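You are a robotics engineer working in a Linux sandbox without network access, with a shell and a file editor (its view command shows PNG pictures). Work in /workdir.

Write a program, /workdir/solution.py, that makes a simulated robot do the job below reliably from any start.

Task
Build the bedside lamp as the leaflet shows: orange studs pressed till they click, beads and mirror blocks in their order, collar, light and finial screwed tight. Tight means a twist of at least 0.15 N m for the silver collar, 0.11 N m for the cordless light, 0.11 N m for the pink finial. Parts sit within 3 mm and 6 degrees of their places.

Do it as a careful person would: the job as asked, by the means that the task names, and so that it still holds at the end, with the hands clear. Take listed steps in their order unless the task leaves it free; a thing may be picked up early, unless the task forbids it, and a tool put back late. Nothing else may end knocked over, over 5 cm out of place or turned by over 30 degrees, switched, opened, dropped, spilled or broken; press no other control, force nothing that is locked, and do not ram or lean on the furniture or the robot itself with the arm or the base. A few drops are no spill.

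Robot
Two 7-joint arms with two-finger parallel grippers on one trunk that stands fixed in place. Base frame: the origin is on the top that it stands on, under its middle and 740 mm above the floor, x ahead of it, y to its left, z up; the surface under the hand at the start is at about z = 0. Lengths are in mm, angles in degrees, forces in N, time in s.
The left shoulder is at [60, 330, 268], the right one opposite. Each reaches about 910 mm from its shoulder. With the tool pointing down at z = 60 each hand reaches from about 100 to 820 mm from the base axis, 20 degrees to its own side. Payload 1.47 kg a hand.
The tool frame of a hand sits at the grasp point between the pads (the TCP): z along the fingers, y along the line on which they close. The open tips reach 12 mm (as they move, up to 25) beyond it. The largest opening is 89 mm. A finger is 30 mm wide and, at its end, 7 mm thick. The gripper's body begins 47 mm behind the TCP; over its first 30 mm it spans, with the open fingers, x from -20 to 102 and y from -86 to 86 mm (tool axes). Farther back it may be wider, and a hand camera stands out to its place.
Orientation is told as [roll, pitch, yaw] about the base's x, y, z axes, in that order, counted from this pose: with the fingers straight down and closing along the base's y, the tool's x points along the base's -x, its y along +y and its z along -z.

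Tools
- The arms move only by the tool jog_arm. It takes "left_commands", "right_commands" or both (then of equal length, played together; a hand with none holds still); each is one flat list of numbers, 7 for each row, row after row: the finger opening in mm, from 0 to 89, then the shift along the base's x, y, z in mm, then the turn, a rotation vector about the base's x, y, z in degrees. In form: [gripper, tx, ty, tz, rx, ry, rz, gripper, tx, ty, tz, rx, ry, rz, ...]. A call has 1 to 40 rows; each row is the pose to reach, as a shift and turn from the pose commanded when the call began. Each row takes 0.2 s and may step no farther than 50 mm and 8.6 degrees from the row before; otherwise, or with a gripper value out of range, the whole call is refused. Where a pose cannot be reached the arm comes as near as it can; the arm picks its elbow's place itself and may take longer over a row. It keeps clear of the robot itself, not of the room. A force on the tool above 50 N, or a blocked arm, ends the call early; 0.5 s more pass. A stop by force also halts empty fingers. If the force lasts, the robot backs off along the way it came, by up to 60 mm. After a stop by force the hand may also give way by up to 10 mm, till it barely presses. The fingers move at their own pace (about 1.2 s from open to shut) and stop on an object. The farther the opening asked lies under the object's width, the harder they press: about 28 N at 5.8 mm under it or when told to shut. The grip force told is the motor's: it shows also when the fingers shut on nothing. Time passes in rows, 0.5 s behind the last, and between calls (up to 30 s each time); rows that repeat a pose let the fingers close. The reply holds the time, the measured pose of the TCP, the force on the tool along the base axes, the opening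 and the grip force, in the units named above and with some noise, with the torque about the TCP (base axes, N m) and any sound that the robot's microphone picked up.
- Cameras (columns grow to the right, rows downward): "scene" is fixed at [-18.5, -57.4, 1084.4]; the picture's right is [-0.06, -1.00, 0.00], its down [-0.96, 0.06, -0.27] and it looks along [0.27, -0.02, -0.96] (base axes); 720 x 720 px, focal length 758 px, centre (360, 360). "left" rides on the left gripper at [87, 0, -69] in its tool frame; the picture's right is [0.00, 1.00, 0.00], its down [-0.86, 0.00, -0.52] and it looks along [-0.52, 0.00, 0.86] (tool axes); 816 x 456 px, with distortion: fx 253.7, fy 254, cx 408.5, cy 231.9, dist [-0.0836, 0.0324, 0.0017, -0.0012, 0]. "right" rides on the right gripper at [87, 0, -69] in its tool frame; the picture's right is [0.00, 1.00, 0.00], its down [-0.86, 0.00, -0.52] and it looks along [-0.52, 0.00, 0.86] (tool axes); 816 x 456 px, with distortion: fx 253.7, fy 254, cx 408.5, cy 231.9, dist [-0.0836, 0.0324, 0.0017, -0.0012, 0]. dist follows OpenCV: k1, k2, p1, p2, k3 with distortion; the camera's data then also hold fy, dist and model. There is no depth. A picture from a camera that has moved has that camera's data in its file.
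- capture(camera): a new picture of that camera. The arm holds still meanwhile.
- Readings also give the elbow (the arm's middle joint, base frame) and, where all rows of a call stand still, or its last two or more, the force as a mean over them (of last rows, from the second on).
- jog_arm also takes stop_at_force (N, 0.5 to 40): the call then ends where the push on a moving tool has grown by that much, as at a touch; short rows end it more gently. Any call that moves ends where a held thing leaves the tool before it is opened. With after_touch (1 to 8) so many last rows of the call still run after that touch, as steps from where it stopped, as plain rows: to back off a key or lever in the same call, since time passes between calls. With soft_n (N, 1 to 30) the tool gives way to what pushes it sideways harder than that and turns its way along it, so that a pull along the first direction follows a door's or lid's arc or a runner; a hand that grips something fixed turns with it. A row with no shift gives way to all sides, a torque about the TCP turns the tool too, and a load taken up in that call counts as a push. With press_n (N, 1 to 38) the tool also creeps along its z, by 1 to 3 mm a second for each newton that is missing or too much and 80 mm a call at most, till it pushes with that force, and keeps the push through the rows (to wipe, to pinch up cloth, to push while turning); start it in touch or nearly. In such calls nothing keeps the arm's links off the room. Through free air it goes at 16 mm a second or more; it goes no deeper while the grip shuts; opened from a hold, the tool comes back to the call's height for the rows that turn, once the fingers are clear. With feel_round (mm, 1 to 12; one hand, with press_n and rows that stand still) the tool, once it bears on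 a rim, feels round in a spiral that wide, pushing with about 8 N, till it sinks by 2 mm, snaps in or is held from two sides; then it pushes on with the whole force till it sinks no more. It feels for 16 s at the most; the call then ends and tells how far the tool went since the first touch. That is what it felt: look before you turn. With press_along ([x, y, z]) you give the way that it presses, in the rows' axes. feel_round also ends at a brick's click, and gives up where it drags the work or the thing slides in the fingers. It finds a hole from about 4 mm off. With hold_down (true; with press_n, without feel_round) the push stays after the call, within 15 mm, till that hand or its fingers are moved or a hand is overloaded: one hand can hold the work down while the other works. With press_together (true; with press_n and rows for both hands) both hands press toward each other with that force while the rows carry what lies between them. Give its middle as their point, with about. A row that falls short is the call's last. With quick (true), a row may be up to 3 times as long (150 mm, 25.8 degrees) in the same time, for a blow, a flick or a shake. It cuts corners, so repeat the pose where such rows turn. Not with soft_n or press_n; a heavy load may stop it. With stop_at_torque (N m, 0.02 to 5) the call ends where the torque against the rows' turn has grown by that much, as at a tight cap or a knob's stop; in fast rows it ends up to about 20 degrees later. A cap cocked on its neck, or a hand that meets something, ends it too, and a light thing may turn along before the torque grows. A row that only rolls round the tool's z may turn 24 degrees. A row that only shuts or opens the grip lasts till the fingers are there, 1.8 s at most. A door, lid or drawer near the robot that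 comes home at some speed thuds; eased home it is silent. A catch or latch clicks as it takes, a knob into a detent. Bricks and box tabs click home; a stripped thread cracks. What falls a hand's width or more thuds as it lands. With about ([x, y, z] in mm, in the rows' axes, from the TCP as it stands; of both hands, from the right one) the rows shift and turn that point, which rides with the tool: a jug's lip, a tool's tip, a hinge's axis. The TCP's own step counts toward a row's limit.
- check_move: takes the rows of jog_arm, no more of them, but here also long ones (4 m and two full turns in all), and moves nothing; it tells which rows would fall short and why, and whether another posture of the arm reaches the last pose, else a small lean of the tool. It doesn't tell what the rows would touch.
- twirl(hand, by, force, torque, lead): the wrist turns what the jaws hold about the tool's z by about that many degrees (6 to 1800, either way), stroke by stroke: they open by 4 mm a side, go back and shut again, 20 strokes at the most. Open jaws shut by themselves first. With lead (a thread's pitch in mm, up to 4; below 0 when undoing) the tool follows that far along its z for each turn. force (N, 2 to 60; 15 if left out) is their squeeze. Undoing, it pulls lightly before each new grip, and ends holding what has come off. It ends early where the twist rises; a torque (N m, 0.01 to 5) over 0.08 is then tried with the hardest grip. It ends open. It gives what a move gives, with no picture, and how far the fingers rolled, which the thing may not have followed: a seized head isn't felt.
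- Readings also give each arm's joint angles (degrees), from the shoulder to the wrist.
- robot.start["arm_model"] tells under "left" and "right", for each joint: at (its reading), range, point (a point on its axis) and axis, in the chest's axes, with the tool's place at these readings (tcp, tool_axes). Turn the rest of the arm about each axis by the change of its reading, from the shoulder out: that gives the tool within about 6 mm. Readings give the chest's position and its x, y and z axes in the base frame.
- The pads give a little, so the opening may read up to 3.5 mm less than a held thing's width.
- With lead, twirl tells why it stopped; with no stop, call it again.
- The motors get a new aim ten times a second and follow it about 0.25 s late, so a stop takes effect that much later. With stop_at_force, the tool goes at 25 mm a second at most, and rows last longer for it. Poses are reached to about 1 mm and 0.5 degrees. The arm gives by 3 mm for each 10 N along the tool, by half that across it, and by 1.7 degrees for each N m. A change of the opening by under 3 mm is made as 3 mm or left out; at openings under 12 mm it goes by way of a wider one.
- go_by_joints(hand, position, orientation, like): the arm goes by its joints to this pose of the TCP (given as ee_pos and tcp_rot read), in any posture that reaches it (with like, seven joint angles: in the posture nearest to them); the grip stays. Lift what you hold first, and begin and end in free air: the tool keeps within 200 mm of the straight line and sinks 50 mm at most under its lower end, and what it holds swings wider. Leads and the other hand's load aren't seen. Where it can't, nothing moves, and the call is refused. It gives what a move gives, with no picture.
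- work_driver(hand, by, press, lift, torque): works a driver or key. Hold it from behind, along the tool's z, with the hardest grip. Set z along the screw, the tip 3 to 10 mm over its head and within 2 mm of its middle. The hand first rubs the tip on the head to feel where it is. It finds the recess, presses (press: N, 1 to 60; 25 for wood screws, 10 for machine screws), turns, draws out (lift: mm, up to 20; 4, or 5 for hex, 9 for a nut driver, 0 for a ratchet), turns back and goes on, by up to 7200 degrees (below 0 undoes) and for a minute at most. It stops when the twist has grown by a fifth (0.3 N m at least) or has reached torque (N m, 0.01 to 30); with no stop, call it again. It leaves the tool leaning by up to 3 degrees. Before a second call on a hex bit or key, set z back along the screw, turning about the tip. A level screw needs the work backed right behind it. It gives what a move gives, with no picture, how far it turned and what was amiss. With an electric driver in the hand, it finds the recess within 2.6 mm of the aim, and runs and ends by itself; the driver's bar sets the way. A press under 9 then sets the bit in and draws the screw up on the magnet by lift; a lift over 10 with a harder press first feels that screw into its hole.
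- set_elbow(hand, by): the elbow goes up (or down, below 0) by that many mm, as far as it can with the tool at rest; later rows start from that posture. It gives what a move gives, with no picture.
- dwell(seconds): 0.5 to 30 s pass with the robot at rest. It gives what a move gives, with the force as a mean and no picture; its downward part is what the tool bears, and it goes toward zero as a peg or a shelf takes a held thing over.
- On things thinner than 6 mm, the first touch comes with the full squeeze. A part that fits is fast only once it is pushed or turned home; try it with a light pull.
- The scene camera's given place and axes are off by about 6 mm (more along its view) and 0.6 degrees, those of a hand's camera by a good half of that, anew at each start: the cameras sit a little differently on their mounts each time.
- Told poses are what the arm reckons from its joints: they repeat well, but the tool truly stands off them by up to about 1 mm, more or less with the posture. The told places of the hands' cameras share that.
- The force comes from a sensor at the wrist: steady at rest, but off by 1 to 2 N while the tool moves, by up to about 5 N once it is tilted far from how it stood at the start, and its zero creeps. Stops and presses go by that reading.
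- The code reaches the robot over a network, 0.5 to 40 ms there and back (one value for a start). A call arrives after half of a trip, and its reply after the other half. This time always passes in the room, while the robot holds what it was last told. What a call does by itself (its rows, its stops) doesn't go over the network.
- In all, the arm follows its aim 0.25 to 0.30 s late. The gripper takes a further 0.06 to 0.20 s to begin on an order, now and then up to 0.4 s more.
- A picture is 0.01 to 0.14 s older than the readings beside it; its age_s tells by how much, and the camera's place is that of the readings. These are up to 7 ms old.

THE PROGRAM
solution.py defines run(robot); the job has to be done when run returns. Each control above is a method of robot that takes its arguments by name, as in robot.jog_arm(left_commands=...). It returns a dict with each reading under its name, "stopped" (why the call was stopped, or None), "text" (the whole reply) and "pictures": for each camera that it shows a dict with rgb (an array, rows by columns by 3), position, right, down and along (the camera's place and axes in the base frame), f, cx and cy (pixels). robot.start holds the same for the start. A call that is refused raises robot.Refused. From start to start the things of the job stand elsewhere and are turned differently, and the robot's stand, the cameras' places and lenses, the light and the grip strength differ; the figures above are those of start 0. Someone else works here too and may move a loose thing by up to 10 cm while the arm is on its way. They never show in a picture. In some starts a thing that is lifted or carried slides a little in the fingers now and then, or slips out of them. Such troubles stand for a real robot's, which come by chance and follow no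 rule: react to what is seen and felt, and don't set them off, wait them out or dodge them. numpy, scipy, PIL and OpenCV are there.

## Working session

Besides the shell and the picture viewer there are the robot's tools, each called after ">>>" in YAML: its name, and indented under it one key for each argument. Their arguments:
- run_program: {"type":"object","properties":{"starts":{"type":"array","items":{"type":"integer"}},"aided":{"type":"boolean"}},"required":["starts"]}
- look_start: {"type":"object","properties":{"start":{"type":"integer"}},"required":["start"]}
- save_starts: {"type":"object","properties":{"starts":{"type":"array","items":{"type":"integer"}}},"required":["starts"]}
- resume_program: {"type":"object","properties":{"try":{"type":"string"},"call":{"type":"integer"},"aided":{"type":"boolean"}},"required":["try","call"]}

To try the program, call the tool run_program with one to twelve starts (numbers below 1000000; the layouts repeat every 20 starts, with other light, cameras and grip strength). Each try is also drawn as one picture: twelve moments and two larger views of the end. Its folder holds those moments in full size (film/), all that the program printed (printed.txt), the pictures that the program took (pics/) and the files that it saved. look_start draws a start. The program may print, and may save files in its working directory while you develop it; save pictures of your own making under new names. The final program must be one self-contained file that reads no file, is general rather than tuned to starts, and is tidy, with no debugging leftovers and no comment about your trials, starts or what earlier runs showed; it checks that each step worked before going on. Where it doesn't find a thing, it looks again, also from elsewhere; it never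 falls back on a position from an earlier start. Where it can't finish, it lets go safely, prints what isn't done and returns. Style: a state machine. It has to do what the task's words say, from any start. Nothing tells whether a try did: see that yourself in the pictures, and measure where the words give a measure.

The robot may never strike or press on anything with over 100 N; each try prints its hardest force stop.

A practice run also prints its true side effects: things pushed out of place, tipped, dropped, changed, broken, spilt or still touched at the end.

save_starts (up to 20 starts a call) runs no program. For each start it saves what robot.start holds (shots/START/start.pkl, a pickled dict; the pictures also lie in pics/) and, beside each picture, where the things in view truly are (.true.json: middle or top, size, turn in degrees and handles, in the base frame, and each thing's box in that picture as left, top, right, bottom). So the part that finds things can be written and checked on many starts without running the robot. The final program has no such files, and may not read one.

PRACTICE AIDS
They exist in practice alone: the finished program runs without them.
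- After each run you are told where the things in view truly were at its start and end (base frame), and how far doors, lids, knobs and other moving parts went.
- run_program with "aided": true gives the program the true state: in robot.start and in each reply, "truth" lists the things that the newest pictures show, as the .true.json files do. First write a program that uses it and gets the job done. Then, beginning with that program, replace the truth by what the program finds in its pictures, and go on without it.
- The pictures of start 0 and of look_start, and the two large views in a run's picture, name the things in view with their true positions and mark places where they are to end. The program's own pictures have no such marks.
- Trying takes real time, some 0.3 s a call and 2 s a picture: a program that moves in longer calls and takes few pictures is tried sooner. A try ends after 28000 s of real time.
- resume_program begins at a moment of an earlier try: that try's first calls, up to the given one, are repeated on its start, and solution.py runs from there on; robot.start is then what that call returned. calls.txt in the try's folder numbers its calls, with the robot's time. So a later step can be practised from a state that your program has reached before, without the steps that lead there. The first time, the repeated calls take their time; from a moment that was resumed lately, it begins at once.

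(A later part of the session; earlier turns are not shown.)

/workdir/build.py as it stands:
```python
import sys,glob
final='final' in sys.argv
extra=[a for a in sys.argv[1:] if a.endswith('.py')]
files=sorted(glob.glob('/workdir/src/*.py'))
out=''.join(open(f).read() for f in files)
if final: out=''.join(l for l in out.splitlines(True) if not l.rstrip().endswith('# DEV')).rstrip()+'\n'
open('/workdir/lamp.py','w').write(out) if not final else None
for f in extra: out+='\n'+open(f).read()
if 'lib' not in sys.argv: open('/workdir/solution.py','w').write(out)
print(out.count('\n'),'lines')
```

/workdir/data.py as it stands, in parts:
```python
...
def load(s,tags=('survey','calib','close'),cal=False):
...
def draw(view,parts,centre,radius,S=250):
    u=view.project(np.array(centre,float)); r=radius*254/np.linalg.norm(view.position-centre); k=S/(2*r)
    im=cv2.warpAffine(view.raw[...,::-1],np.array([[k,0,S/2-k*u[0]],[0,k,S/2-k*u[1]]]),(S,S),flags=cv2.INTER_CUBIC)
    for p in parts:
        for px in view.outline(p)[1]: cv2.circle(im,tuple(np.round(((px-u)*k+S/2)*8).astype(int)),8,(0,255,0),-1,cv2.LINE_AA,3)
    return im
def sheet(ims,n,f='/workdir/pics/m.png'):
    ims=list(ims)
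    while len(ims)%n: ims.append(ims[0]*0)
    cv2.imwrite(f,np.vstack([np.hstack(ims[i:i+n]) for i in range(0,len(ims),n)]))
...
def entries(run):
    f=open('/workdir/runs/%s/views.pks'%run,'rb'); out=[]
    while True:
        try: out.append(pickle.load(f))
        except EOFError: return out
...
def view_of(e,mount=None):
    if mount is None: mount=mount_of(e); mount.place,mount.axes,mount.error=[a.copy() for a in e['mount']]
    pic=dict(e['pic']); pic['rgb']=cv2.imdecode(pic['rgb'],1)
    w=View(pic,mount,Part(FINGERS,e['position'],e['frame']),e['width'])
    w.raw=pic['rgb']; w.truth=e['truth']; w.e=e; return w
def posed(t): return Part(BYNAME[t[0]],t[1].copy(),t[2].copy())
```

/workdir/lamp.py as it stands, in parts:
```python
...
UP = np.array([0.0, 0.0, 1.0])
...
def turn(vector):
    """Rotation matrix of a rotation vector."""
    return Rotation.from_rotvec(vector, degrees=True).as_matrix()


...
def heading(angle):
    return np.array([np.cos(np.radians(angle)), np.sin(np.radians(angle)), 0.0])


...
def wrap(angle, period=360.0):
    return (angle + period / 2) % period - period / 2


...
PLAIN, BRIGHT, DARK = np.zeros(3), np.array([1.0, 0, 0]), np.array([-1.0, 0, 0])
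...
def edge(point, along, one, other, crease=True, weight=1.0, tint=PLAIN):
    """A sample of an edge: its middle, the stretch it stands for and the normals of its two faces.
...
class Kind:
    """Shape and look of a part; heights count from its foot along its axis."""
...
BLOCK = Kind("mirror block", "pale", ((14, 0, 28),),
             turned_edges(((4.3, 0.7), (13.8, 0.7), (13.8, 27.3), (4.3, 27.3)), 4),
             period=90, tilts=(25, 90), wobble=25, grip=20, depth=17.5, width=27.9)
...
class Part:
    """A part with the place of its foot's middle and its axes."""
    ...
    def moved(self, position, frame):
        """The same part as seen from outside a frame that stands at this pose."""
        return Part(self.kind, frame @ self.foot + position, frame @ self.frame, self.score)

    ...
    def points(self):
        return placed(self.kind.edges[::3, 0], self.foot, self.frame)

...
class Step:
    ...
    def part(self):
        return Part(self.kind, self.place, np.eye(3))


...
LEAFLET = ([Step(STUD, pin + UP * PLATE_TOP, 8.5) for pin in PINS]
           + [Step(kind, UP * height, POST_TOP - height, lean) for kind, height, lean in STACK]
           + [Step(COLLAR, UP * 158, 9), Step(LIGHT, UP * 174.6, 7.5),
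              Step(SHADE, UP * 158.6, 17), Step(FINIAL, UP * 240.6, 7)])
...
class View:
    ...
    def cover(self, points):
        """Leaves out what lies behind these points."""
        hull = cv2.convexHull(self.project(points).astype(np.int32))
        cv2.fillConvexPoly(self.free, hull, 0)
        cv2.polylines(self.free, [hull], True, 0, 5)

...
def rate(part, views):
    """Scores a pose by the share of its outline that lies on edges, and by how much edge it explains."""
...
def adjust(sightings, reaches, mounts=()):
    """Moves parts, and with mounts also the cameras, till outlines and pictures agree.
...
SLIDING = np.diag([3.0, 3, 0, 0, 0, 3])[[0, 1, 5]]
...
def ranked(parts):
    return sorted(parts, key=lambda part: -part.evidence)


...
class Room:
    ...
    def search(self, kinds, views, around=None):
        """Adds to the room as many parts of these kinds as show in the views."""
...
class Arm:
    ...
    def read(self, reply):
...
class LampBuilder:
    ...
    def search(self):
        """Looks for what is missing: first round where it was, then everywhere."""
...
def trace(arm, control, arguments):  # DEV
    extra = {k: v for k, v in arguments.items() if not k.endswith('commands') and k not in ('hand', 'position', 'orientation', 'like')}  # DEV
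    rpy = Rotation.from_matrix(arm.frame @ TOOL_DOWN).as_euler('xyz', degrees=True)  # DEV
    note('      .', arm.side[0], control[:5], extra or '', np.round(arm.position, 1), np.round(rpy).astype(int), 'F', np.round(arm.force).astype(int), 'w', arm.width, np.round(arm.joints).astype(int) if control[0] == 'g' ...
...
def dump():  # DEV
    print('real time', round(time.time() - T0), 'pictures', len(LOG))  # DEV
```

```bash
cd /workdir; cat src/d_vision.py; cat dev/slideon.py dev/stackonly.py dev/spin.py; cat data.py
```

```text
# ----------------------------------------------------------------------------- pictures

class Mount:
    """How a camera sits on its hand: as told, and the error (shift and turn in its own axes) of that."""

    def __init__(self, picture, position, frame):
        axes = Rotation.from_matrix(np.array([picture[key] for key in ("right", "down", "along")]).T).as_matrix()
        self.place, self.axes = (picture["position"] - position) @ frame, frame.T @ axes
        self.error = np.zeros(6)


def sample(image, pixels):
    """The image's values at these places."""
    if not pixels.size:
        return np.zeros((*pixels.shape[:-1], 3))
    flat = np.clip(pixels.reshape(-1, 2), -9, 9999).astype(np.float32)
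    rows = np.pad(flat, ((0, -len(flat) % 512), (0, 0))).reshape(-1, 512, 2)
    values = cv2.remap(image, rows, None, cv2.INTER_LINEAR)
    return values.reshape(rows.shape[0] * 512, -1)[:len(flat)].reshape(*pixels.shape[:-1], -1)


class View:
    """One picture of a hand camera, with its colours balanced on the grey mat."""

    def __init__(self, picture, mount, fingers, opening):
        self.mount, self.fingers = mount, fingers
        self.focal = np.array([picture["f"], picture.get("fy", picture["f"])])
        self.middle = np.array([picture["cx"], picture["cy"]])
        self.distortion = picture.get("dist", np.zeros(5))
        self.settle()
        self.rgb = np.ascontiguousarray(picture["rgb"], np.uint8)
        self.free = np.zeros(self.rgb.shape[:2], np.uint8)
        self.free[5:-5, 5:-5] = 1
        for points in hand_outlines(opening):
            self.cover(placed(points, fingers.foot, fingers.frame))
        pixels = self.project(lattice(np.arange(200, 460, 8), np.arange(-330, 330, 8), [MAT_TOP]))
        mat = sample(self.rgb, pixels)[sample(self.free, pixels)[:, 0] > 0]
        grey = mat[np.ptp(mat, axis=1) < 0.4 * mat.max(1)]
        self.grey = np.float32(np.median(grey, axis=0) if len(grey) > 30 else np.median(self.rgb)) + 1
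        red, green, blue = cv2.split(cv2.GaussianBlur(self.rgb / self.grey, (0, 0), 0.6))
        light = red + green + blue + 0.4
        self.features = cv2.merge([np.log(light + 1.1), 1.3 * (red - blue) / light, (red + blue - 2 * green) / light])

    def settle(self):
        """Takes over the latest calibration."""
        mount, hand = self.mount, self.fingers
        self.position = hand.foot + hand.frame @ (mount.place + mount.axes @ mount.error[:3])
        self.axes = hand.frame @ mount.axes @ turn(mount.error[3:])

    def shrunk(self, by):
        """The same view in coarser pixels, where only large outlines count."""
        small = copy(self)
        small.focal, small.middle = self.focal / by, (self.middle + 0.5) / by - 0.5
        small.free, small.features = (cv2.resize(image, None, fx=1 / by, fy=1 / by, interpolation=cv2.INTER_AREA)
                                      for image in (self.free, self.features))
        return small

    def project(self, points):
        local = (points - self.position) @ self.axes
        depth = np.maximum(local[..., 2], np.hypot(local[..., 0], local[..., 1]) / 2.2 + 1e-6)
        x, y = local[..., 0] / depth, local[..., 1] / depth
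        k1, k2, p1, p2, k3 = self.distortion
        r = x * x + y * y
        gain = 1 + r * (k1 + r * (k2 + r * k3))
        bent = [x * gain + 2 * p1 * x * y + p2 * (r + 2 * x * x), y * gain + 2 * p2 * x * y + p1 * (r + 2 * y * y)]
        return np.stack(bent, -1) * self.focal + self.middle

    def cover(self, points):
        """Leaves out what lies behind these points."""
        hull = cv2.convexHull(self.project(points).astype(np.int32))
        cv2.fillConvexPoly(self.free, hull, 0)
        cv2.polylines(self.free, [hull], True, 0, 5)

    def shows(self, points):
        return sample(self.free, self.project(points))[..., 0] > 0

    def contrast(self, pixels, normals, signs):
        """How strongly the picture changes across these places; with signs, in that way only."""
        step = sample(self.features, pixels - normals * 0.8) - sample(self.features, pixels + normals * 0.8)
        return np.where(signs.any(-1), np.maximum((step * signs).sum(-1), 0), np.sqrt((step * step).sum(-1)))

    def outline(self, part):
        """The part's edges that show: points, pixels, outward normals, signs and weights in pixels."""
        edges = part.kind.edges
        sight = (self.position - part.foot) @ part.frame - edges[:, 0]
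        one, other = (sight * edges[:, 2]).sum(1) > 0, (sight * edges[:, 3]).sum(1) > 0
        shown = (one != other) | (one & (edges[:, 4, 0] > 0))
        shown[shown] = self.shows(placed(edges[shown, 0], part.foot, part.frame)) | (part.kind is FINGERS)
        edges, rim = edges[shown], (one != other)[shown]
        points, along, outward = np.moveaxis(edges[:, :3] + edges[:, 3:4] * [[0], [0], [1]], 1, 0) @ part.frame.T
        points = points + part.foot
        pixels, ahead, beside = self.project(np.stack([points, points + along, points + outward]))
        normals = unit((ahead - pixels)[:, ::-1] * [1, -1])
        normals[rim & (((beside - pixels) * normals).sum(1) < 0)] *= -1
        signs = edges[:, 5] * (rim | (edges[:, 2] == edges[:, 3]).all(1))[:, None]
        return points, pixels, normals, signs, np.linalg.norm(ahead - pixels, axis=1) * edges[:, 4, 1]


def firmness(contrast):
    """From 0 for the mat's grain to 1 for a sure edge."""
    return contrast ** 2 / (contrast ** 2 + 0.1 ** 2)


def match_edges(part, view, reach):
    """For each edge point of a part, the best edge of the picture within reach pixels.

    Gives the points, how their pixel moves across the edge for each mm, the miss in pixels,
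    the edge's firmness and the length that the point stands for.
    """
    points, pixels, normals, signs, lengths = view.outline(part)
    if not len(points):
        return points, points, lengths, lengths, lengths
    offsets = np.arange(-reach - 0.5, reach + 0.6, 0.5)
    across = view.contrast(pixels[:, None] + normals[:, None] * offsets[:, None], normals[:, None], signs[:, None])
    before, here, after = across[:, :-2], across[:, 1:-1], across[:, 2:]
    peaks = (here >= before) & (here > after)
    merit = peaks * np.sqrt(here) * firmness(here) * np.exp(-0.8 * (offsets[1:-1] / reach) ** 2)
    best = np.arange(len(points)), merit.argmax(1)
    bend = np.minimum(before[best] + after[best] - 2 * here[best], -1e-6)
    miss = offsets[best[1] + 1] + np.clip(0.25 * (before[best] - after[best]) / bend, -0.25, 0.25)
    slopes = ((view.project(points[:, None] + np.eye(3)) - pixels[:, None]) * normals[:, None]).sum(-1)
    return points, slopes, miss, firmness(here[best]) * peaks[best], lengths


def rate(part, views):
    """Scores a pose by the share of its outline that lies on edges, and by how much edge it explains."""
    found, whole = 0.0, 1e-6
    for view in views:
        _, _, miss, firm, lengths = match_edges(part, view, 2)
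        found += lengths @ (firm * np.exp(-miss ** 2 / 1.5))
        whole += lengths.sum()
    part.score, part.evidence = found / whole, found - 0.25 * whole
    return part


def adjust(sightings, reaches, mounts=()):
    """Moves parts, and with mounts also the cameras, till outlines and pictures agree.

    Each sighting is a part, its views, and the rows (shift in mm, turn in degrees) of the ways
    in which it may move, each as long as a likely error.
    """
    starts = np.cumsum([6 * len(mounts)] + [len(ways) for _, _, ways in sightings])
    mount_ways = np.array([5, 5, 5, 0.5, 0.5, 0.5])
    for reach in reaches:
        rows, misses, weights = [], [], []
        for (part, views, ways), start in zip(sightings, starts):
            for view in views:
                points, slopes, miss, firm, lengths = match_edges(part, view, reach)
                row = np.zeros((len(points), starts[-1]))
                swing = np.radians(np.cross(points - part.centre, slopes))
                row[:, start:start + len(ways)] = np.c_[slopes, swing] @ ways.T
                if view.mount in mounts:
                    swing = np.radians(np.cross(points - view.position, slopes))
                    first = 6 * mounts.index(view.mount)
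                    row[:, first:first + 6] = -np.c_[slopes @ view.axes, swing @ view.axes] * mount_ways
                rows.append(row)
                misses.append(miss)
                weights.append(firm * lengths)
        rows, misses, weights = np.vstack(rows), np.concatenate(misses), np.concatenate(weights)
        step = np.zeros(starts[-1])
        for scale in (reach, reach / 2, reach / 3):
            weighted = rows.T * (weights / (1 + ((misses - rows @ step) / scale) ** 2) ** 2)
            step = np.linalg.solve(weighted @ rows + 3 * np.eye(len(step)), weighted @ misses)
        for i, mount in enumerate(mounts):
            mount.error += step[6 * i:6 * i + 6] * mount_ways
        for (part, views, ways), start in zip(sightings, starts):
            change = step[start:start + len(ways)] @ ways
            centre, spin = part.centre, turn(change[3:])
            part.foot, part.frame = centre + change[:3] + spin @ (part.foot - centre), spin @ part.frame
            for view in views if mounts else ():
                view.settle()


FIXED = np.zeros((0, 6))
SLIDING = np.diag([3.0, 3, 0, 0, 0, 3])[[0, 1, 5]]
SETTLING = np.diag([3.0, 3, 1, 0, 0, 3])[[0, 1, 2, 5]]
TUMBLING = np.diag([3.0, 3, 3, 6, 6, 6])


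def slide(part, views, span):
    """Shifts a part over the table, by up to span, to where its outline meets the most edges."""
    steps = np.linspace(-span, span, 2 * int(np.ceil(span / 2)) + 1)
    shifts = lattice(steps, steps, [0])
    found, whole = np.zeros(len(shifts)), 1e-6
    for view in views:
        points, pixels, normals, signs, lengths = view.outline(part)
        if len(points):
            moves = view.project(points + np.eye(3)[:, None]) - pixels
            found += firmness(view.contrast(pixels + np.tensordot(shifts, moves, 1), normals, signs)) @ lengths
            whole += lengths.sum()
    part.foot, part.evidence = part.foot + shifts[found.argmax()], found.max() - 0.25 * whole
    return part


def ranked(parts):
    return sorted(parts, key=lambda part: -part.evidence)


def likeness(colours, name):
    """From 0 to 1: how well these colours, balanced on the mat, go with a colour's name."""
    red, green, blue = np.moveaxis(colours + 0.03, -1, 0)
    warmth, redness, light = (red - blue) / (red + blue), (red - green) / (red + green), (red + green + blue) / 3
    plain = (0.2 - np.abs(warmth)) / 0.06
    measure = {"orange": (warmth - 0.45) / 0.2,
               "pink": np.minimum(redness - 0.25, 0.55 - warmth) / 0.1,
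               "blue": (-0.15 - warmth) / 0.2,
               "dark": (0.75 - light) / 0.45,
               "pale": np.minimum(plain, (light - 0.6) / 0.2),
               "white": np.minimum(plain, (light - 1.2) / 0.3)}[name]
    return np.clip(measure, 0, 1)


def seen_from_above(views, points, measure):
    """Mean over the views of what measure makes of the colours at a grid of points; steep views count more."""
    total, weights = 0.0, 1e-9
    for view in views:
        pixels = view.project(points)
        weight = sample(view.free, pixels)[..., 0] * unit(view.position - points)[..., 2] ** 3
        total, weights = total + weight * measure(sample(view.rgb, pixels) / view.grey, weight > 0), weights + weight
    return np.float32(total / (weights + 0.05))


def standing_out(colours, shown, on_mat):
    """From 0 to 1: how much each colour of a grid differs from the ground round it."""
    shades = np.log(colours + 0.2)
    for ground in (on_mat, ~on_mat):
        shades[ground] -= np.median(shades[ground & shown], axis=0) if (ground & shown).any() else 0
    shades[~shown] = 0
    shades -= (cv2.medianBlur(np.clip(shades * 100 + 128, 0, 255).astype(np.uint8), 41) - 128.0) / 100
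    return np.clip((np.abs(shades).max(-1) + np.abs(shades[..., 0] - shades[..., 2])) / 0.3 - 0.25, 0, 1)


def edginess(colours, shown):
    """From 0 to 1: how surely each place of a grid lies on an edge."""
    slopes = np.hypot(*np.gradient(np.log(colours + 0.2), axis=(0, 1)))
    return firmness(slopes.max(-1)) * cv2.erode(np.uint8(shown), np.ones((3, 3)))


def rim_fit(edges, radius, square):
    """How well a circle or a square of this radius, in cells, meets the edges round each place of a grid."""
    steps = np.arange(-int(radius * 1.5) - 3, int(radius * 1.5) + 4)
    grid, fits = lattice(steps, steps, [0]).reshape(len(steps), -1, 3), []
    for angle in range(0, 90 if square else 1, 5):
        off = np.linalg.norm(grid @ turn(UP * angle), np.inf if square else 2, axis=-1) - radius
        rim, around = np.exp(-(off / 0.8) ** 2), np.exp(-(off / 3) ** 2)
        fits.append(cv2.filter2D(edges, -1, rim / rim.sum() - 0.8 * around / around.sum()))
    return np.max(fits, 0)
import os
START=int(os.getcwd().split('start')[-1]) if 'start' in os.getcwd() else 0
if START in (100,101,104):
    LEAFLET=LEAFLET[11:14]+LEAFLET[:11]+LEAFLET[14:]
    LAMPS=[LAMPS[0]]*16
    RNG=np.random.default_rng(START); TRIALS=dict(n=START); MOST_STATES=2000; MOST_SETBACKS=25; CAP=7000
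    _choose=LampBuilder.choose
    def choose(self):
        if len(self.room.built)>=3: return self.finish
        if time.time()-T0>CAP+500: return self.give_up
        return _choose(self)
    LampBuilder.choose=choose
    def down(self): self.arm.jog(self.arm.position-UP*self.height_left(),pace=1.5,stop_at_force=4); return self.height_left()
    def feel(self,log,second):
        for _ in range(3):
            touch=down(self); log.append('dn%.1f'%touch)
            if touch>4:
                p,t=self.arm.position,self.arm.reply['time']; self.arm.feel_down(8,4 if touch>14.5 else second)
                log.append('F%.1f(%.0fs,%.1f)'%(self.height_left(),self.arm.reply['time']-t,apart(p,self.arm.position)))
            if self.height_left()<4 or self.height_left()>max(touch-3,9): break
    def peck(self,log):
        c=self.arm.position*[1,1,0]+UP*self.over_place(21)[2]
        for shift in [UP*0]+[heading(a)*2.0 for a in range(0,360,60)]+[heading(a)*3.7 for a in range(0,360,30)]:
            self.arm.jog(self.arm.position*[1,1,0]+UP*c[2]); self.arm.jog(c+shift); p=self.arm.position
            touch=down(self); log.append('p%.0f'%touch); note('PECK',(p-self.over_place(0))[:2],round(touch,1))
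            if touch<14.5: return feel(self,log,1)
    _slide=LampBuilder.slide_on
    def base_truth(arm):
        T=arm.robot.capture(camera=arm.side).get('truth') or []
        g=lambda n:[t for t in T if n in t['name']]
        return [(np.array(g(n)[0]['centre'],float),g(n)[0]['yaw'],g(n)[0]['tilt']) if g(n) else (np.full(3,np.nan),np.nan,np.nan) for n in ('light','shade','base')]
    def slide_on(self):
        arm=self.arm
        if self.step.kind is not SHADE or time.time()-T0>CAP: return _slide(self)
        TRIALS['n']+=1; k=TRIALS['n']%3; off=heading(RNG.uniform(0,360))*RNG.choice([1.5,2.5,3.5]); log=[]
        arm.move(self.over_place(25)+off); real=(arm.position-self.over_place(0))[:2]; b=base_truth(arm); t0=arm.reply['time']
        [lambda:feel(self,log,4),lambda:feel(self,log,1),lambda:peck(self,log)][k]()
        left=self.height_left(); end=(arm.position-self.over_place(0))[:2]; t1=arm.reply['time']; m=base_truth(arm)
        arm.jog(self.over_place(25)*UP+arm.position*[1,1,0],pace=3.0); a=base_truth(arm)
        note('TRIAL','ABC'[k],'OK ' if left<4 else 'BAD','off',real,'true',(b[1][0]-b[0][0])[:2],'end',end,'%.0fs'%(t1-t0),'hubgap',(m[1][0]-m[0][0])[:2],'tilt',m[0][2],m[1][2],'moved',(a[0][0]-b[0][0])[:2],a[0][1]-b[0][1],' '.join(log))
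        if np.isfinite(a[0][0][0]-b[0][0][0]): self.room.base.foot=self.room.base.foot+(a[0][0]-b[0][0])*[1,1,0]
        arm.rise()
        return self.carry
    LampBuilder.slide_on=slide_on
LEAFLET=LEAFLET[4:11]+LEAFLET[:4]+LEAFLET[11:]
LAMPS=[LAMPS[0]]*16
_choose=LampBuilder.choose
def choose(self):
    if len(self.room.built)>=4 or time.time()-T0>2000: return self.finish
    return _choose(self)
LampBuilder.choose=choose
import sys, pickle, glob, re, numpy as np, collections
def entries(run):
    f=open(f'{run}/views.pks','rb')
    while True:
        try: yield pickle.load(f)
        except EOFError: return
rows=collections.defaultdict(list)
for run in sorted(sum([glob.glob('runs/'+a+'*') for a in sys.argv[1:]],[])):
    yaw=[]; last={}
    for e in entries(run):
        T=e['truth']; base=[t for t in T if 'base' in t['name']]
        if base: B=base[0]
        for t in T:
            if 'block' in t['name'] and np.hypot(*(np.array(t['centre'][:2])-B['centre'][:2]))<5:
                for z in (59,100,141):
                    if abs(t['centre'][2]-z)<2: last[z]=round((t['yaw']-B['yaw']+45)%90-45)
        yaw.append(dict(last))
    if not last: continue
    L=open(run+'/trace.txt').read().splitlines(); pic=0
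    for i,l in enumerate(L):
        m=re.search(r' #(\d+) ',l); pic=int(m[1]) if m else pic
        m=re.match(r'STATE (slide_on|start_thread) (\d+) sb \d+ t \d+ (\d+)',l)
        if m and 6<=int(m[2])<=11:
            j=i+1
            while not L[j].startswith('STATE'): j+=1
            k=j
            while k<len(L) and not L[k].startswith('STATE choose'): k+=1
            p2=max([int(x) for y in L[i:k] for x in re.findall(r' #(\d+) ',y)]+[pic])
            seq=''.join('F' if 'feel_round' in x else 'd' if 'stop_at_force' in x else '' for x in L[i:j]); dt=int(L[j].split()[-1])-int(m[3])
            ch=max([abs((yaw[p2][z]-yaw[pic][z]+45)%90-45) for z in yaw[pic]]+[0])
            rows[(int(m[2]),'feel ends' if seq.endswith('F') else 'plain ends')].append((ch,dt))
for k in sorted(rows): print(k,len(rows[k]),' '.join('%d(%ds)'%r if r[0]>1 else str(r[0]) for r in sorted(rows[k])))
import pickle,cv2,numpy as np,glob
import lamp; from lamp import *
BASE=LAMPS[0]
KINDS={"lamp base":BASE,'orange gem stud':STUD,'black bead':BLACK_BEAD,'pink bead':PINK_BEAD,'blue bead':BLUE_BEAD,'mirror block':BLOCK,'silver collar':COLLAR,'cordless light':LIGHT,'lamp shade':SHADE,'pink finial':FINIAL}
RUNS={int(f.split('start')[1].split('/')[0]):f for f in sorted(glob.glob('/workdir/runs/01[34]*/views.pkl'))}
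def load(s,tags=('survey','calib','close'),cal=False):
    mounts={'left':Mount(),'right':Mount()}; out=[]
    if cal:
        for k,e in pickle.load(open('/workdir/dev/mounts.pkl','rb'))[s].items(): mounts[k].error=e.copy()
    for v in pickle.load(open(RUNS.get(s,s),'rb')):
        if not v['tag'].startswith(tags): continue
        pic=dict(v['pic']); pic['rgb']=cv2.imdecode(pic['rgb'],1)
        w=View(pic,mounts[v['side']],Part(FINGERS,v['position'],v['frame']),v['width'])
        w.tag=v['tag']; w.truth=v['truth']; w.side=v['side']; w.raw=pic['rgb']; w.hand=(v['position'],v['frame']); out.append(w)
    return out,mounts
def truths(views):
    T=[]
    for v in views:
        for t in v.truth:
            if t['name'] in KINDS and not any(u['name']==t['name'] and (np.linalg.norm(np.subtract(u['centre'],t['centre']))<15 or t['name']=='cordless light') for u in T): T.append(t)
    return T
def part_of(t):
    k=KINDS[t['name']]; c=np.array(t['centre'],float); return Part(k,np.array([c[0],c[1],t['foot_top_z'][0]]),upright_frame(UP,t['yaw']))
def draw(view,parts,centre,radius,S=250):
    u=view.project(np.array(centre,float)); r=radius*254/np.linalg.norm(view.position-centre); k=S/(2*r)
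    im=cv2.warpAffine(view.raw[...,::-1],np.array([[k,0,S/2-k*u[0]],[0,k,S/2-k*u[1]]]),(S,S),flags=cv2.INTER_CUBIC)
    for p in parts:
        for px in view.outline(p)[1]: cv2.circle(im,tuple(np.round(((px-u)*k+S/2)*8).astype(int)),8,(0,255,0),-1,cv2.LINE_AA,3)
    return im
def sheet(ims,n,f='/workdir/pics/m.png'):
    ims=list(ims)
    while len(ims)%n: ims.append(ims[0]*0)
    cv2.imwrite(f,np.vstack([np.hstack(ims[i:i+n]) for i in range(0,len(ims),n)]))
def agreement(p,vs): return rate(p,vs).score
BYNAME={k.name:k for k in KINDS.values()}
def entries(run):
    f=open('/workdir/runs/%s/views.pks'%run,'rb'); out=[]
    while True:
        try: out.append(pickle.load(f))
        except EOFError: return out
def mount_of(e): return Mount(e['pic'],e['position'],e['frame'])
def view_of(e,mount=None):
    if mount is None: mount=mount_of(e); mount.place,mount.axes,mount.error=[a.copy() for a in e['mount']]
    pic=dict(e['pic']); pic['rgb']=cv2.imdecode(pic['rgb'],1)
    w=View(pic,mount,Part(FINGERS,e['position'],e['frame']),e['width'])
    w.raw=pic['rgb']; w.truth=e['truth']; w.e=e; return w
def posed(t): return Part(BYNAME[t[0]],t[1].copy(),t[2].copy())
```

```bash
cd /workdir; export OMP_NUM_THREADS=1 OPENBLAS_NUM_THREADS=1; python3 dev/spin.py 020 021 024_start13; for r in 131 133 137; do echo == $r; grep -A12 -E "STATE slide_on (6|8|10) " runs/024_start$r/trace.txt | grep -vE "check #|lamp #" | cut -c1-260 | awk '/STATE slide_on/{p=1} /STATE check/{p=0} p'; done
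```

```text
(6, 'plain ends') 21 0 0 0 0 0 0 0 0 0 0 0 0 0 0 0 0 0 0 0 0 0
(7, 'feel ends') 10 0 0 0 0 0 0 0 0 1 1
(7, 'plain ends') 11 0 0 0 0 0 0 0 0 0 0 0
(8, 'feel ends') 10 0 0 0 0 0 1 1 1 5(13s) 9(20s)
(8, 'plain ends') 11 0 0 0 0 0 0 0 0 0 0 0
(9, 'feel ends') 14 0 0 0 0 0 0 0 0 0 0 1 1 1 1
(9, 'plain ends') 7 0 0 0 0 0 0 0
(10, 'feel ends') 14 0 0 0 0 0 0 0 0 0 1 1 1 1 44(8s)
(10, 'plain ends') 7 0 0 0 0 0 0 0
(11, 'feel ends') 8 0 0 0 1 1 1 1 1
(11, 'plain ends') 13 0 0 0 0 0 0 0 1 1 1 1 1 1
== 131
STATE slide_on 6 sb 0 t 1866 585
      . l jog_a {'stop_at_force': 4} [320.1  33.2 194.8] [ 0 35  9] F [0 0 0] w 30.7  row 9 (left hand): the force on the tool changed by as much as was asked; the commanded pose now lies on the row's line  
      . l jog_a {'press_n': 8, 'feel_round': 4, 'press_along': [0, 0, -1]} [320.2  33.3 115.2] [ 0 35  9] F [0 0 0] w 30.7    
    left 11.9 lowest 0.0
      . l jog_a {'stop_at_force': 4} [320.1  33.3 103.2] [ 0 35  9] F [0 0 0] w 30.7    
    left -0.1 lowest 0.0
STATE let_go 6 sb 0 t 1923 603
      . l jog_a  [320.   33.3 103.2] [ 0 35  9] F [0 0 0] w 45.6    
STATE slide_on 8 sb 0 t 2253 731
      . l jog_a {'stop_at_force': 4} [314.5  32.3 190.7] [  0   0 163] F [0 0 0] w 32.9  row 14 (left hand): the force on the tool changed by as much as was asked; the commanded pose now lies on the row's lin  
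      . l jog_a {'press_n': 8, 'feel_round': 4, 'press_along': [0, 0, -1]} [313.1  32.4 140. ] [  0   1 163] F [2 0 0] w 32.9  row 5 (left hand): it sank and bears again, or is held from two sides; the commanded pose is now the measured one  [' [-1.3, 0.5, 0.2
    left -0.3 lowest 0.0
STATE let_go 8 sb 0 t 2334 744
      . l jog_a  [311.9  32.8 140.2] [  0   1 163] F [0 0 0] w 45.6    
STATE slide_on 10 sb 0 t 2670 840
      . l jog_a {'stop_at_force': 4} [315.6  34.4 202.9] [  0   0 112] F [0 0 1] w 30.4  row 8 (left hand): the force on the tool changed by as much as was asked; the commanded pose now lies on the row's line  
      . l jog_a {'press_n': 8, 'feel_round': 4, 'press_along': [0, 0, -1]} [314.8  32.3 181.2] [  0   0 112] F [1 1 5] w 30.4  row 5 (left hand): it sank and bears again, or is held from two sides; the commanded pose is now the measured one  [' [-1.0, -1.5, -2
      . l jog_a  [315.1  32.4 182.1] [  0   0 112] F [ 0 -1  0] w 30.4    
    left 1.0 lowest 0.0
STATE let_go 10 sb 0 t 2759 848
      . l jog_a  [315.1  32.4 182.1] [  0   0 112] F [0 0 0] w 45.6    
== 133
STATE slide_on 6 sb 0 t 1881 614
      . l jog_a {'stop_at_force': 4} [320.3  93.2 103.1] [ 0 35 34] F [-1 -1  1] w 32.4  row 40 (left hand): the force on the tool changed by as much as was asked; the commanded pose now lies on the row's lin  
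    left -0.1 lowest 0.0
STATE let_go 6 sb 0 t 1905 622
      . l jog_a  [320.3  93.2 103. ] [ 0 35 34] F [0 0 0] w 45.1    
STATE slide_on 8 sb 0 t 2227 754
      . r jog_a {'stop_at_force': 4} [315.6  91.  190.5] [   0    0 -106] F [0 0 0] w 32.9  row 14 (right hand): the force on the tool changed by as much as was asked; the commanded pose now lies on the row's li  
      . r jog_a {'press_n': 8, 'feel_round': 4, 'press_along': [0, 0, -1]} [315.6  90.8 138.6] [   0    0 -106] F [0 0 1] w 32.9  row 5 (right hand): it sank and bears again, or is held from two sides; the commanded pose is now the measured one  [' [-0.2, -0.1
    left -1.5 lowest 0.0
STATE let_go 8 sb 0 t 2368 774
      . r jog_a  [315.6  90.7 138.5] [   0    0 -106] F [0 0 0] w 45.6    
STATE slide_on 10 sb 0 t 2755 893
      . r jog_a {'stop_at_force': 4} [315.1  91.5 191. ] [   0    0 -105] F [ 0 -1  1] w 31.2  row 17 (right hand): the force on the tool changed by as much as was asked; the commanded pose now lies on the row's li  
      . r jog_a {'press_n': 8, 'feel_round': 4, 'press_along': [0, 0, -1]} [315.9  90.9 180.6] [   0    0 -105] F [0 0 1] w 30.4  row 5 (right hand): it sank and bears again, or is held from two sides; the commanded pose is now the measured one  [' [0.2, -0.8,
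    left -0.7 lowest 0.0
STATE let_go 10 sb 0 t 2826 901
      . r jog_a  [315.9  90.9 180.5] [   0    0 -105] F [0 0 0] w 45.6    
== 137
STATE slide_on 6 sb 0 t 1843 585
      . l jog_a {'stop_at_force': 4} [442.7  52.8 195.6] [ 0 35 24] F [0 0 0] w 32.4  row 9 (left hand): the force on the tool changed by as much as was asked; the commanded pose now lies on the row's line  
      . l jog_a {'press_n': 8, 'feel_round': 4, 'press_along': [0, 0, -1]} [441.7  52.4 115.2] [-1 35 23] F [0 0 0] w 32.0    [' [-1.3, -0.4, -80.2]']
    left 11.6 lowest 0.0
      . l jog_a {'stop_at_force': 4} [441.8  52.2 104.1] [-1 35 23] F [0 0 0] w 32.0    
    left 0.5 lowest 0.0
STATE let_go 6 sb 0 t 1907 600
      . l jog_a  [441.8  52.2 104.1] [-1 35 23] F [0 0 0] w 45.2    
STATE slide_on 8 sb 0 t 2290 739
      . l jog_a {'stop_at_force': 4} [438.   50.3 191.3] [  0   0 145] F [ 0  0 -1] w 31.7  row 14 (left hand): the force on the tool changed by as much as was asked; the commanded pose now lies on the row's lin  
      . l jog_a {'press_n': 8, 'feel_round': 4, 'press_along': [0, 0, -1]} [438.1  49.2 141. ] [  0   1 144] F [ 2  0 -1] w 30.4  row 5 (left hand): it sank and bears again, or is held from two sides; the commanded pose is now the measured one  [' [-0.1, -0.9,
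    left -0.3 lowest 0.0
STATE let_go 8 sb 0 t 2377 752
      . l jog_a  [436.6  48.7 141. ] [  0   1 144] F [ 0  0 -1] w 45.5    
STATE slide_on 10 sb 0 t 2720 859
      . r jog_a {'stop_at_force': 4} [436.6  50.6 182.8] [   0    0 -150] F [0 0 0] w 32.4    
    left -0.0 lowest 0.0
STATE let_go 10 sb 0 t 2739 864
      . r jog_a  [436.6  50.6 182.8] [   0    0 -150] F [0 0 0] w 45.2    
```

```bash
cd /workdir; export OMP_NUM_THREADS=1 OPENBLAS_NUM_THREADS=1; python3 dev/spin.py 018 019; cat > dev/feels.py <<'EOF'
import sys,glob,re,collections
C=collections.Counter()
for run in sorted(sum([glob.glob('runs/'+a+'*') for a in sys.argv[1:]],[])):
    try: L=open(run+'/trace.txt').read().splitlines()
    except: continue
    for i,l in enumerate(L):
        m=re.match(r'STATE slide_on (\d+) sb',l)
        if m and 4<=int(m[1])<=10:
            j=i+1
            while j<len(L) and not L[j].startswith('STATE'): j+=1
            zs=[]
            for x in L[i+1:j]:
                if 'jog_a {' in x:
                    z=float(re.search(r'\} \[([^\]]*)\]',x)[1].split()[2]); k='F' if 'feel_round' in x else 'd'
                    zs.append(k+('T' if z>197 else 'S' if z>186 else '_'))
            C[('bead' if int(m[1])%2==0 else 'block',' '.join(zs))]+=1
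for k in sorted(C): print(k,C[k])
EOF
python3 dev/feels.py 018 019 020 021 024_start13
```

```text
(6, 'feel ends') 18 0 0 0 0 0 0 0 0 0 0 0 1 1 1 1 1 2(10s) 36(8s)
(6, 'plain ends') 6 0 0 0 0 1 1
(7, 'feel ends') 13 0 0 0 0 0 0 0 0 1 1 1 1 1
(7, 'plain ends') 11 0 0 0 0 0 0 0 0 0 0 0
(8, 'feel ends') 15 0 0 0 0 0 0 0 0 0 0 0 0 1 1 1
(8, 'plain ends') 9 0 0 0 0 0 0 0 0 0
(9, 'feel ends') 18 0 0 0 0 0 0 0 0 0 0 0 0 0 0 0 0 0 0
(9, 'plain ends') 5 0 0 0 0 0
(10, 'feel ends') 10 0 0 0 0 0 0 0 1 1 1
(10, 'plain ends') 13 0 0 0 0 0 0 0 0 0 0 0 0 0
(11, 'feel ends') 8 0 0 0 1 1 1 1 1
(11, 'plain ends') 16 0 0 0 0 0 0 0 0 0 0 0 1 1 1 1 1
('bead', 'dS F_') 62
('bead', 'dS F_ d_') 14
('bead', 'dT FS dS F_') 2
('bead', 'dT F_') 28
('bead', 'dT F_ d_') 5
('bead', 'd_') 67
('bead', 'd_ F_') 1
('block', 'dS F_') 39
('block', 'dS F_ d_') 9
('block', 'dS F_ d_ F_') 2
('block', 'dT FS dS F_') 4
('block', 'dT FS d_') 1
('block', 'dT F_') 26
('block', 'dT F_ d_') 6
('block', 'd_') 43
('block', 'd_ F_') 3
('block', 'd_ F_ d_') 1
```

```bash
cd /workdir; export OMP_NUM_THREADS=1 OPENBLAS_NUM_THREADS=1; python3 build.py lib; cat > dev/under0.py <<'EOF'
import sys; sys.path.insert(0,'/workdir')
from data import *
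ims=[]
for run,steps in (('024_start131',(10,11)),('024_start133',(8,9)),('024_start137',(8,9)),('018_start45',(6,7))):
    E=entries(run)
    for n,e in enumerate(E):
        if e['built'] in steps: print(run,n,e['tag'],e['built'],e['position'].round(),e['load'] and e['load'][0])
EOF
python3 dev/under0.py; python3 build.py final
```

```text
1931 lines
024_start131 96 look_from 10 [294. 348. 138.] None
024_start131 97 look_from 10 [256. 382. 111.] None
024_start131 98 pick 10 [247. 349.  85.] None
024_start131 99 set_down 10 [441. 304.  65.] black bead
024_start131 100 look_from 10 [447. 302. 147.] None
024_start131 101 look_from 10 [441. 269. 110.] None
024_start131 102 pick 10 [446. 303.  82.] None
024_start131 103 pick 10 [446. 302.  36.] black bead
024_start131 104 carry 10 [313.  33. 234.] black bead
024_start131 105 check 10 [315.  33. 232.] None
024_start131 106 look_from 11 [ 377. -170.  148.] None
024_start131 107 look_from 11 [ 378. -170.  118.] None
024_start131 108 pick 11 [ 376. -171.   83.] None
024_start131 109 pick 11 [ 377. -170.   39.] silver collar
024_start131 110 carry 11 [313.  35. 236.] silver collar
024_start131 111 check 11 [314.  32. 247.] None
024_start133 87 look_from 8 [246. 258. 138.] None
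024_start133 88 look_from 8 [254. 314.  92.] None
024_start133 89 pick 8 [204. 273.  85.] None
024_start133 90 set_down 8 [253. -74.  65.] blue bead
024_start133 91 look_from 8 [254. -79. 147.] None
024_start133 92 look_from 8 [ 280. -100.  110.] None
024_start133 93 pick 8 [255. -79.  82.] None
024_start133 94 pick 8 [254. -78.  36.] blue bead
024_start133 95 carry 8 [315.  90. 233.] blue bead
024_start133 96 check 8 [315.  91. 232.] None
024_start133 97 look_from 9 [484. 254. 154.] None
024_start133 98 look_from 9 [489. 288. 118.] None
024_start133 99 pick 9 [479. 253.  88.] None
024_start133 100 pick 9 [479. 252.  43.] mirror block
024_start133 101 carry 9 [318.  85. 240.] mirror block
024_start133 102 check 9 [318.  86. 232.] None
024_start137 82 look_from 8 [211. 184. 135.] None
024_start137 83 look_from 8 [160. 184. 106.] None
024_start137 84 pick 8 [178. 213.  80.] None
024_start137 85 set_down 8 [256. -15.  66.] blue bead
024_start137 86 look_from 8 [260. -14. 146.] None
024_start137 87 look_from 8 [287.   8. 110.] None
024_start137 88 pick 8 [261. -15.  81.] None
024_start137 89 pick 8 [260. -15.  37.] blue bead
024_start137 90 carry 8 [436.  50. 234.] blue bead
024_start137 91 check 8 [437.  49. 232.] None
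024_start137 92 look_from 9 [426. 301. 154.] None
024_start137 93 look_from 9 [419. 268. 118.] None
024_start137 94 pick 9 [426. 301.  83.] None
024_start137 95 pick 9 [426. 302.  37.] mirror block
024_start137 96 carry 9 [437.  51. 233.] mirror block
024_start137 97 set_down 9 [264. -16.  61.] mirror block
024_start137 98 look_from 9 [262. -16. 154.] None
024_start137 99 look_from 9 [263. -16. 124.] None
024_start137 100 pick 9 [264. -15.  83.] None
024_start137 101 pick 9 [263. -16.  37.] mirror block
024_start137 102 carry 9 [438.  49. 233.] mirror block
024_start137 103 check 9 [438.  49. 232.] None
018_start45 79 look_from 6 [296. 385. 138.] None
018_start45 80 look_from 6 [271. 340. 111.] None
018_start45 81 pick 6 [257. 370.  83.] None
018_start45 82 set_down 6 [387. 207.  64.] pink bead
018_start45 83 look_from 6 [384. 209. 145.] None
018_start45 84 look_from 6 [390. 242. 110.] None
018_start45 85 pick 6 [385. 210.  81.] None
018_start45 86 pick 6 [384. 210.  37.] pink bead
018_start45 87 carry 6 [321.  42. 235.] pink bead
018_start45 88 check 6 [322.  43. 232.] None
018_start45 89 look_from 7 [470.  47. 154.] None
018_start45 90 look_from 7 [486.  76. 118.] None
018_start45 91 pick 7 [469.  48.  82.] None
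018_start45 92 pick 7 [469.  47.  37.] mirror block
018_start45 93 carry 7 [323.  42. 233.] mirror block
018_start45 94 check 7 [322.  43. 233.] None
018_start45 95 check 7 [323.  31. 237.] None
1871 lines
```

```bash
cd /workdir; export OMP_NUM_THREADS=1 OPENBLAS_NUM_THREADS=1; cat > dev/under1.py <<'EOF'
import sys; sys.path.insert(0,'/workdir')
from data import *
ims=[]
for run,ns,step in (('024_start131',(104,105,110,111),9),('024_start133',(95,96,101,102),7),('024_start137',(90,91,96,102),7)):
    E=entries(run)
    for n in ns:
        e=E[n]; v=view_of(e); b=e['base']; blk=LEAFLET[step].part.moved(b[1],b[2])
        ims.append(draw(v,[blk],blk.centre,45,330))
sheet(ims,4)
EOF
python3 dev/under1.py
```

```text
(no output)
```

View /workdir/pics/m.png

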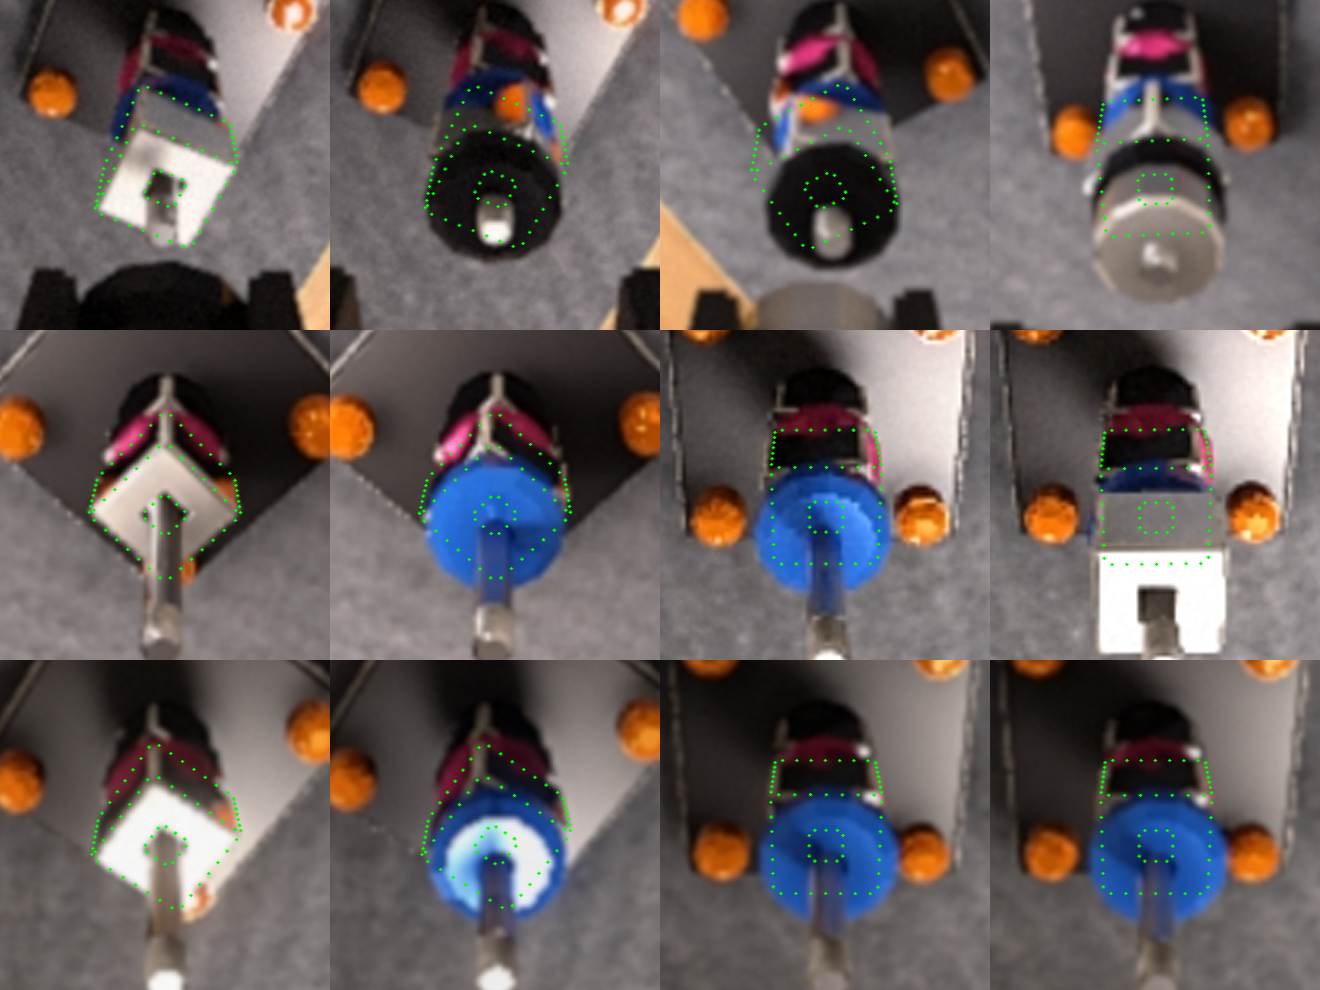

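```bash
cd /workdir; export OMP_NUM_THREADS=1 OPENBLAS_NUM_THREADS=1; cat > dev/under2.py <<'EOF'
import sys; sys.path.insert(0,'/workdir')
from data import *
out=[]
for run in sorted(sum([glob.glob('runs/'+a+'*') for a in ('018','019','020','021','024_start13')],[])):
    run=run.split('/')[1]
    try: E=entries(run)
    except Exception as x: print(run,x); continue
    B=None; last={}
    for n,e in enumerate(E):
        T=e['truth']; base=[t for t in T if 'base' in t['name']]
        if base: B=base[0]
        if B is None or e['base'] is None: continue
        beads=[]
        for t in T:
            if np.hypot(*(np.array(t['centre'][:2])-B['centre'][:2]))<5:
                for z in (59,100,141):
                    if 'block' in t['name'] and abs(t['centre'][2]-z)<2: last[z]=(t['yaw']-B['yaw']+45)%90-45
                    if 'bead' in t['name'] and abs(t['centre'][2]-z-20.5)<2: beads.append(z)
        built=e['built']+(4 if run.startswith('020') else 0)
        if built not in range(6,12) or np.hypot(*(e['position']-e['base'][1])[:2])>90: continue
        z={6:59,7:59,8:100,9:100,10:141,11:141}[built]
        if z in beads and z in last and (e['tag']=='carry' and built%2 or e['tag'] in('check','look_from') and built%2==0):
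            e=dict(e,run=run,n=n,z=z,askew=last[z],true_base=B,steps=built); out.append(e)
pickle.dump(out,open('dev/under.pkl','wb'))
import collections; print(len(out),collections.Counter((e['tag'],e['steps']) for e in out)); print([(e['run'],e['n'],round(e['askew'])) for e in out if abs(e['askew'])>3])
EOF
python3 dev/under2.py; ls -la dev/under.pkl
```

```text
299 Counter({('carry', 7): 54, ('carry', 9): 47, ('check', 8): 45, ('check', 10): 44, ('carry', 11): 44, ('look_from', 6): 33, ('check', 6): 32})
[('018_start45', 88, 37), ('018_start45', 93, 37), ('019_start61', 74, 42), ('019_start61', 79, 42), ('019_start61', 124, -25), ('019_start64', 82, -37), ('019_start64', 87, -37), ('019_start64', 94, -4), ('019_start64', 99, -4), ('019_start64', 139, -12), ('019_start65', 80, -4), ('019_start65', 85, -4), ('019_start65', 91, -4), ('019_start67', 75, 6), ('019_start67', 80, 6), ('019_start67', 87, -7), ('019_start67', 92, -7), ('019_start68', 69, 9), ('019_start68', 74, 9), ('019_start68', 81, -33), ('019_start68', 86, -33), ('019_start68', 127, 18), ('019_start68', 133, 18), ('019_start72', 76, 14), ('019_start72', 81, 14), ('019_start72', 88, -7), ('019_start72', 93, -7), ('019_start77', 76, -24), ('019_start77', 81, -24), ('019_start77', 141, 11), ('024_start131', 105, -45), ('024_start131', 110, -45), ('024_start133', 96, 9), ('024_start133', 101, 9), ('024_start137', 91, 5), ('024_start137', 96, 5), ('024_start137', 102, 5)]
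-rw-r--r-- 1 agent agent 156171624 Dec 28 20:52 dev/under.pkl
```

```bash
cd /workdir; export OMP_NUM_THREADS=1 OPENBLAS_NUM_THREADS=1; cat > dev/under3.py <<'EOF'
import sys; sys.path.insert(0,'/workdir')
from data import *
import collections
S=pickle.load(open('dev/under.pkl','rb'))
def frame_edges(half,low,high,inset):
    """The inner rim of the pale frame round each mirror."""
    rows=[]; a=half-inset
    for angle in range(0,360,90):
        n,s=heading(angle),heading(angle+90)
        c=[n*half+s*x+UP*z for x,z in ((-a,low+inset),(-a,high-inset),(a,high-inset),(a,low+inset))]
        for p,q in zip(c,c[1:]+c[:1]):
            rows+=[edge(p+(q-p)*(i+.5)/6,(q-p)/6,n,n,True,1.0,BRIGHT*SIGN) for i in range(6)]
    return np.array(rows)
V=[]
for e in S:
    v=view_of(e); b=e['base']; k={59:5,100:7,141:9}[e['z']]
    blk=LEAFLET[k].part.moved(b[1],b[2]); bead_=LEAFLET[k+1].part.moved(b[1],b[2])
    if e['load']: v.cover(posed(e['load']).moved(e['position'],e['frame']).points())
    adjust([(bead_,[v],SLIDING[:2])],(3,2,2)); blk.foot=blk.foot+(bead_.foot-LEAFLET[k+1].part.moved(b[1],b[2]).foot)*float(sys.argv[1])
    v.cover(bead_.points()); truth=wrap(e['true_base']['yaw']+e['askew']-blk.yaw,90)
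    V.append((e,v,blk,truth)); del v.e; e['pic']=None
for SIGN,inset,outer in ((1,2,0),(-1,2,0),(1,1.5,0),(-1,1.5,0),(1,2.5,0),(-1,2.5,0),(0,2,1)):
    ed=frame_edges(14,0,28,inset)
    if outer: ed=np.vstack([ed,BLOCK.edges])
    K=Kind('f','pale',BLOCK.blocks,ed,period=90); R=collections.defaultdict(list)
    for e,v,blk,truth in V:
        g=ranked(rate(Part(K,blk.foot,turn(UP*a)@blk.frame),[v]) for a in range(-45,45,3))[0]
        R[e['tag'],e['z']].append(abs(wrap(g.yaw-blk.yaw-truth,90)))
    print(SIGN,inset,outer,' | '.join('%s%d med %.1f >5: %d/%d'%(k[0][:5],k[1],np.median(r),sum(np.array(r)>5),len(r)) for k,r in sorted(R.items())))
EOF
time python3 dev/under3.py 1
```

```text
1 2 0 carry59 med 44.1 >5: 49/54 | carry100 med 12.2 >5: 46/47 | carry141 med 8.4 >5: 32/44 | check59 med 12.3 >5: 31/32 | check100 med 11.4 >5: 45/45 | check141 med 8.6 >5: 31/44 | look_59 med 8.9 >5: 25/33
-1 2 0 carry59 med 44.1 >5: 42/54 | carry100 med 2.7 >5: 9/47 | carry141 med 2.1 >5: 11/44 | check59 med 5.3 >5: 16/32 | check100 med 1.2 >5: 1/45 | check141 med 13.8 >5: 24/44 | look_59 med 2.2 >5: 4/33
1 1.5 0 carry59 med 44.1 >5: 48/54 | carry100 med 11.8 >5: 42/47 | carry141 med 6.1 >5: 29/44 | check59 med 9.4 >5: 31/32 | check100 med 11.0 >5: 45/45 | check141 med 6.1 >5: 30/44 | look_59 med 5.9 >5: 22/33
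-1 1.5 0 carry59 med 44.1 >5: 44/54 | carry100 med 2.7 >5: 11/47 | carry141 med 10.6 >5: 26/44 | check59 med 25.8 >5: 21/32 | check100 med 2.5 >5: 5/45 | check141 med 24.3 >5: 34/44 | look_59 med 2.9 >5: 7/33
1 2.5 0 carry59 med 44.1 >5: 51/54 | carry100 med 12.5 >5: 47/47 | carry141 med 9.1 >5: 35/44 | check59 med 13.2 >5: 31/32 | check100 med 12.1 >5: 45/45 | check141 med 8.9 >5: 36/44 | look_59 med 11.6 >5: 27/33
-1 2.5 0 carry59 med 44.1 >5: 40/54 | carry100 med 2.4 >5: 5/47 | carry141 med 2.3 >5: 10/44 | check59 med 2.6 >5: 12/32 | check100 med 1.2 >5: 0/45 | check141 med 3.1 >5: 18/44 | look_59 med 1.9 >5: 3/33
0 2 1 carry59 med 44.0 >5: 48/54 | carry100 med 3.0 >5: 18/47 | carry141 med 1.1 >5: 3/44 | check59 med 8.7 >5: 19/32 | check100 med 2.4 >5: 10/45 | check141 med 0.5 >5: 3/44 | look_59 med 0.9 >5: 4/33
real	0m27.815s
user	0m27.142s
sys	0m0.623s
```

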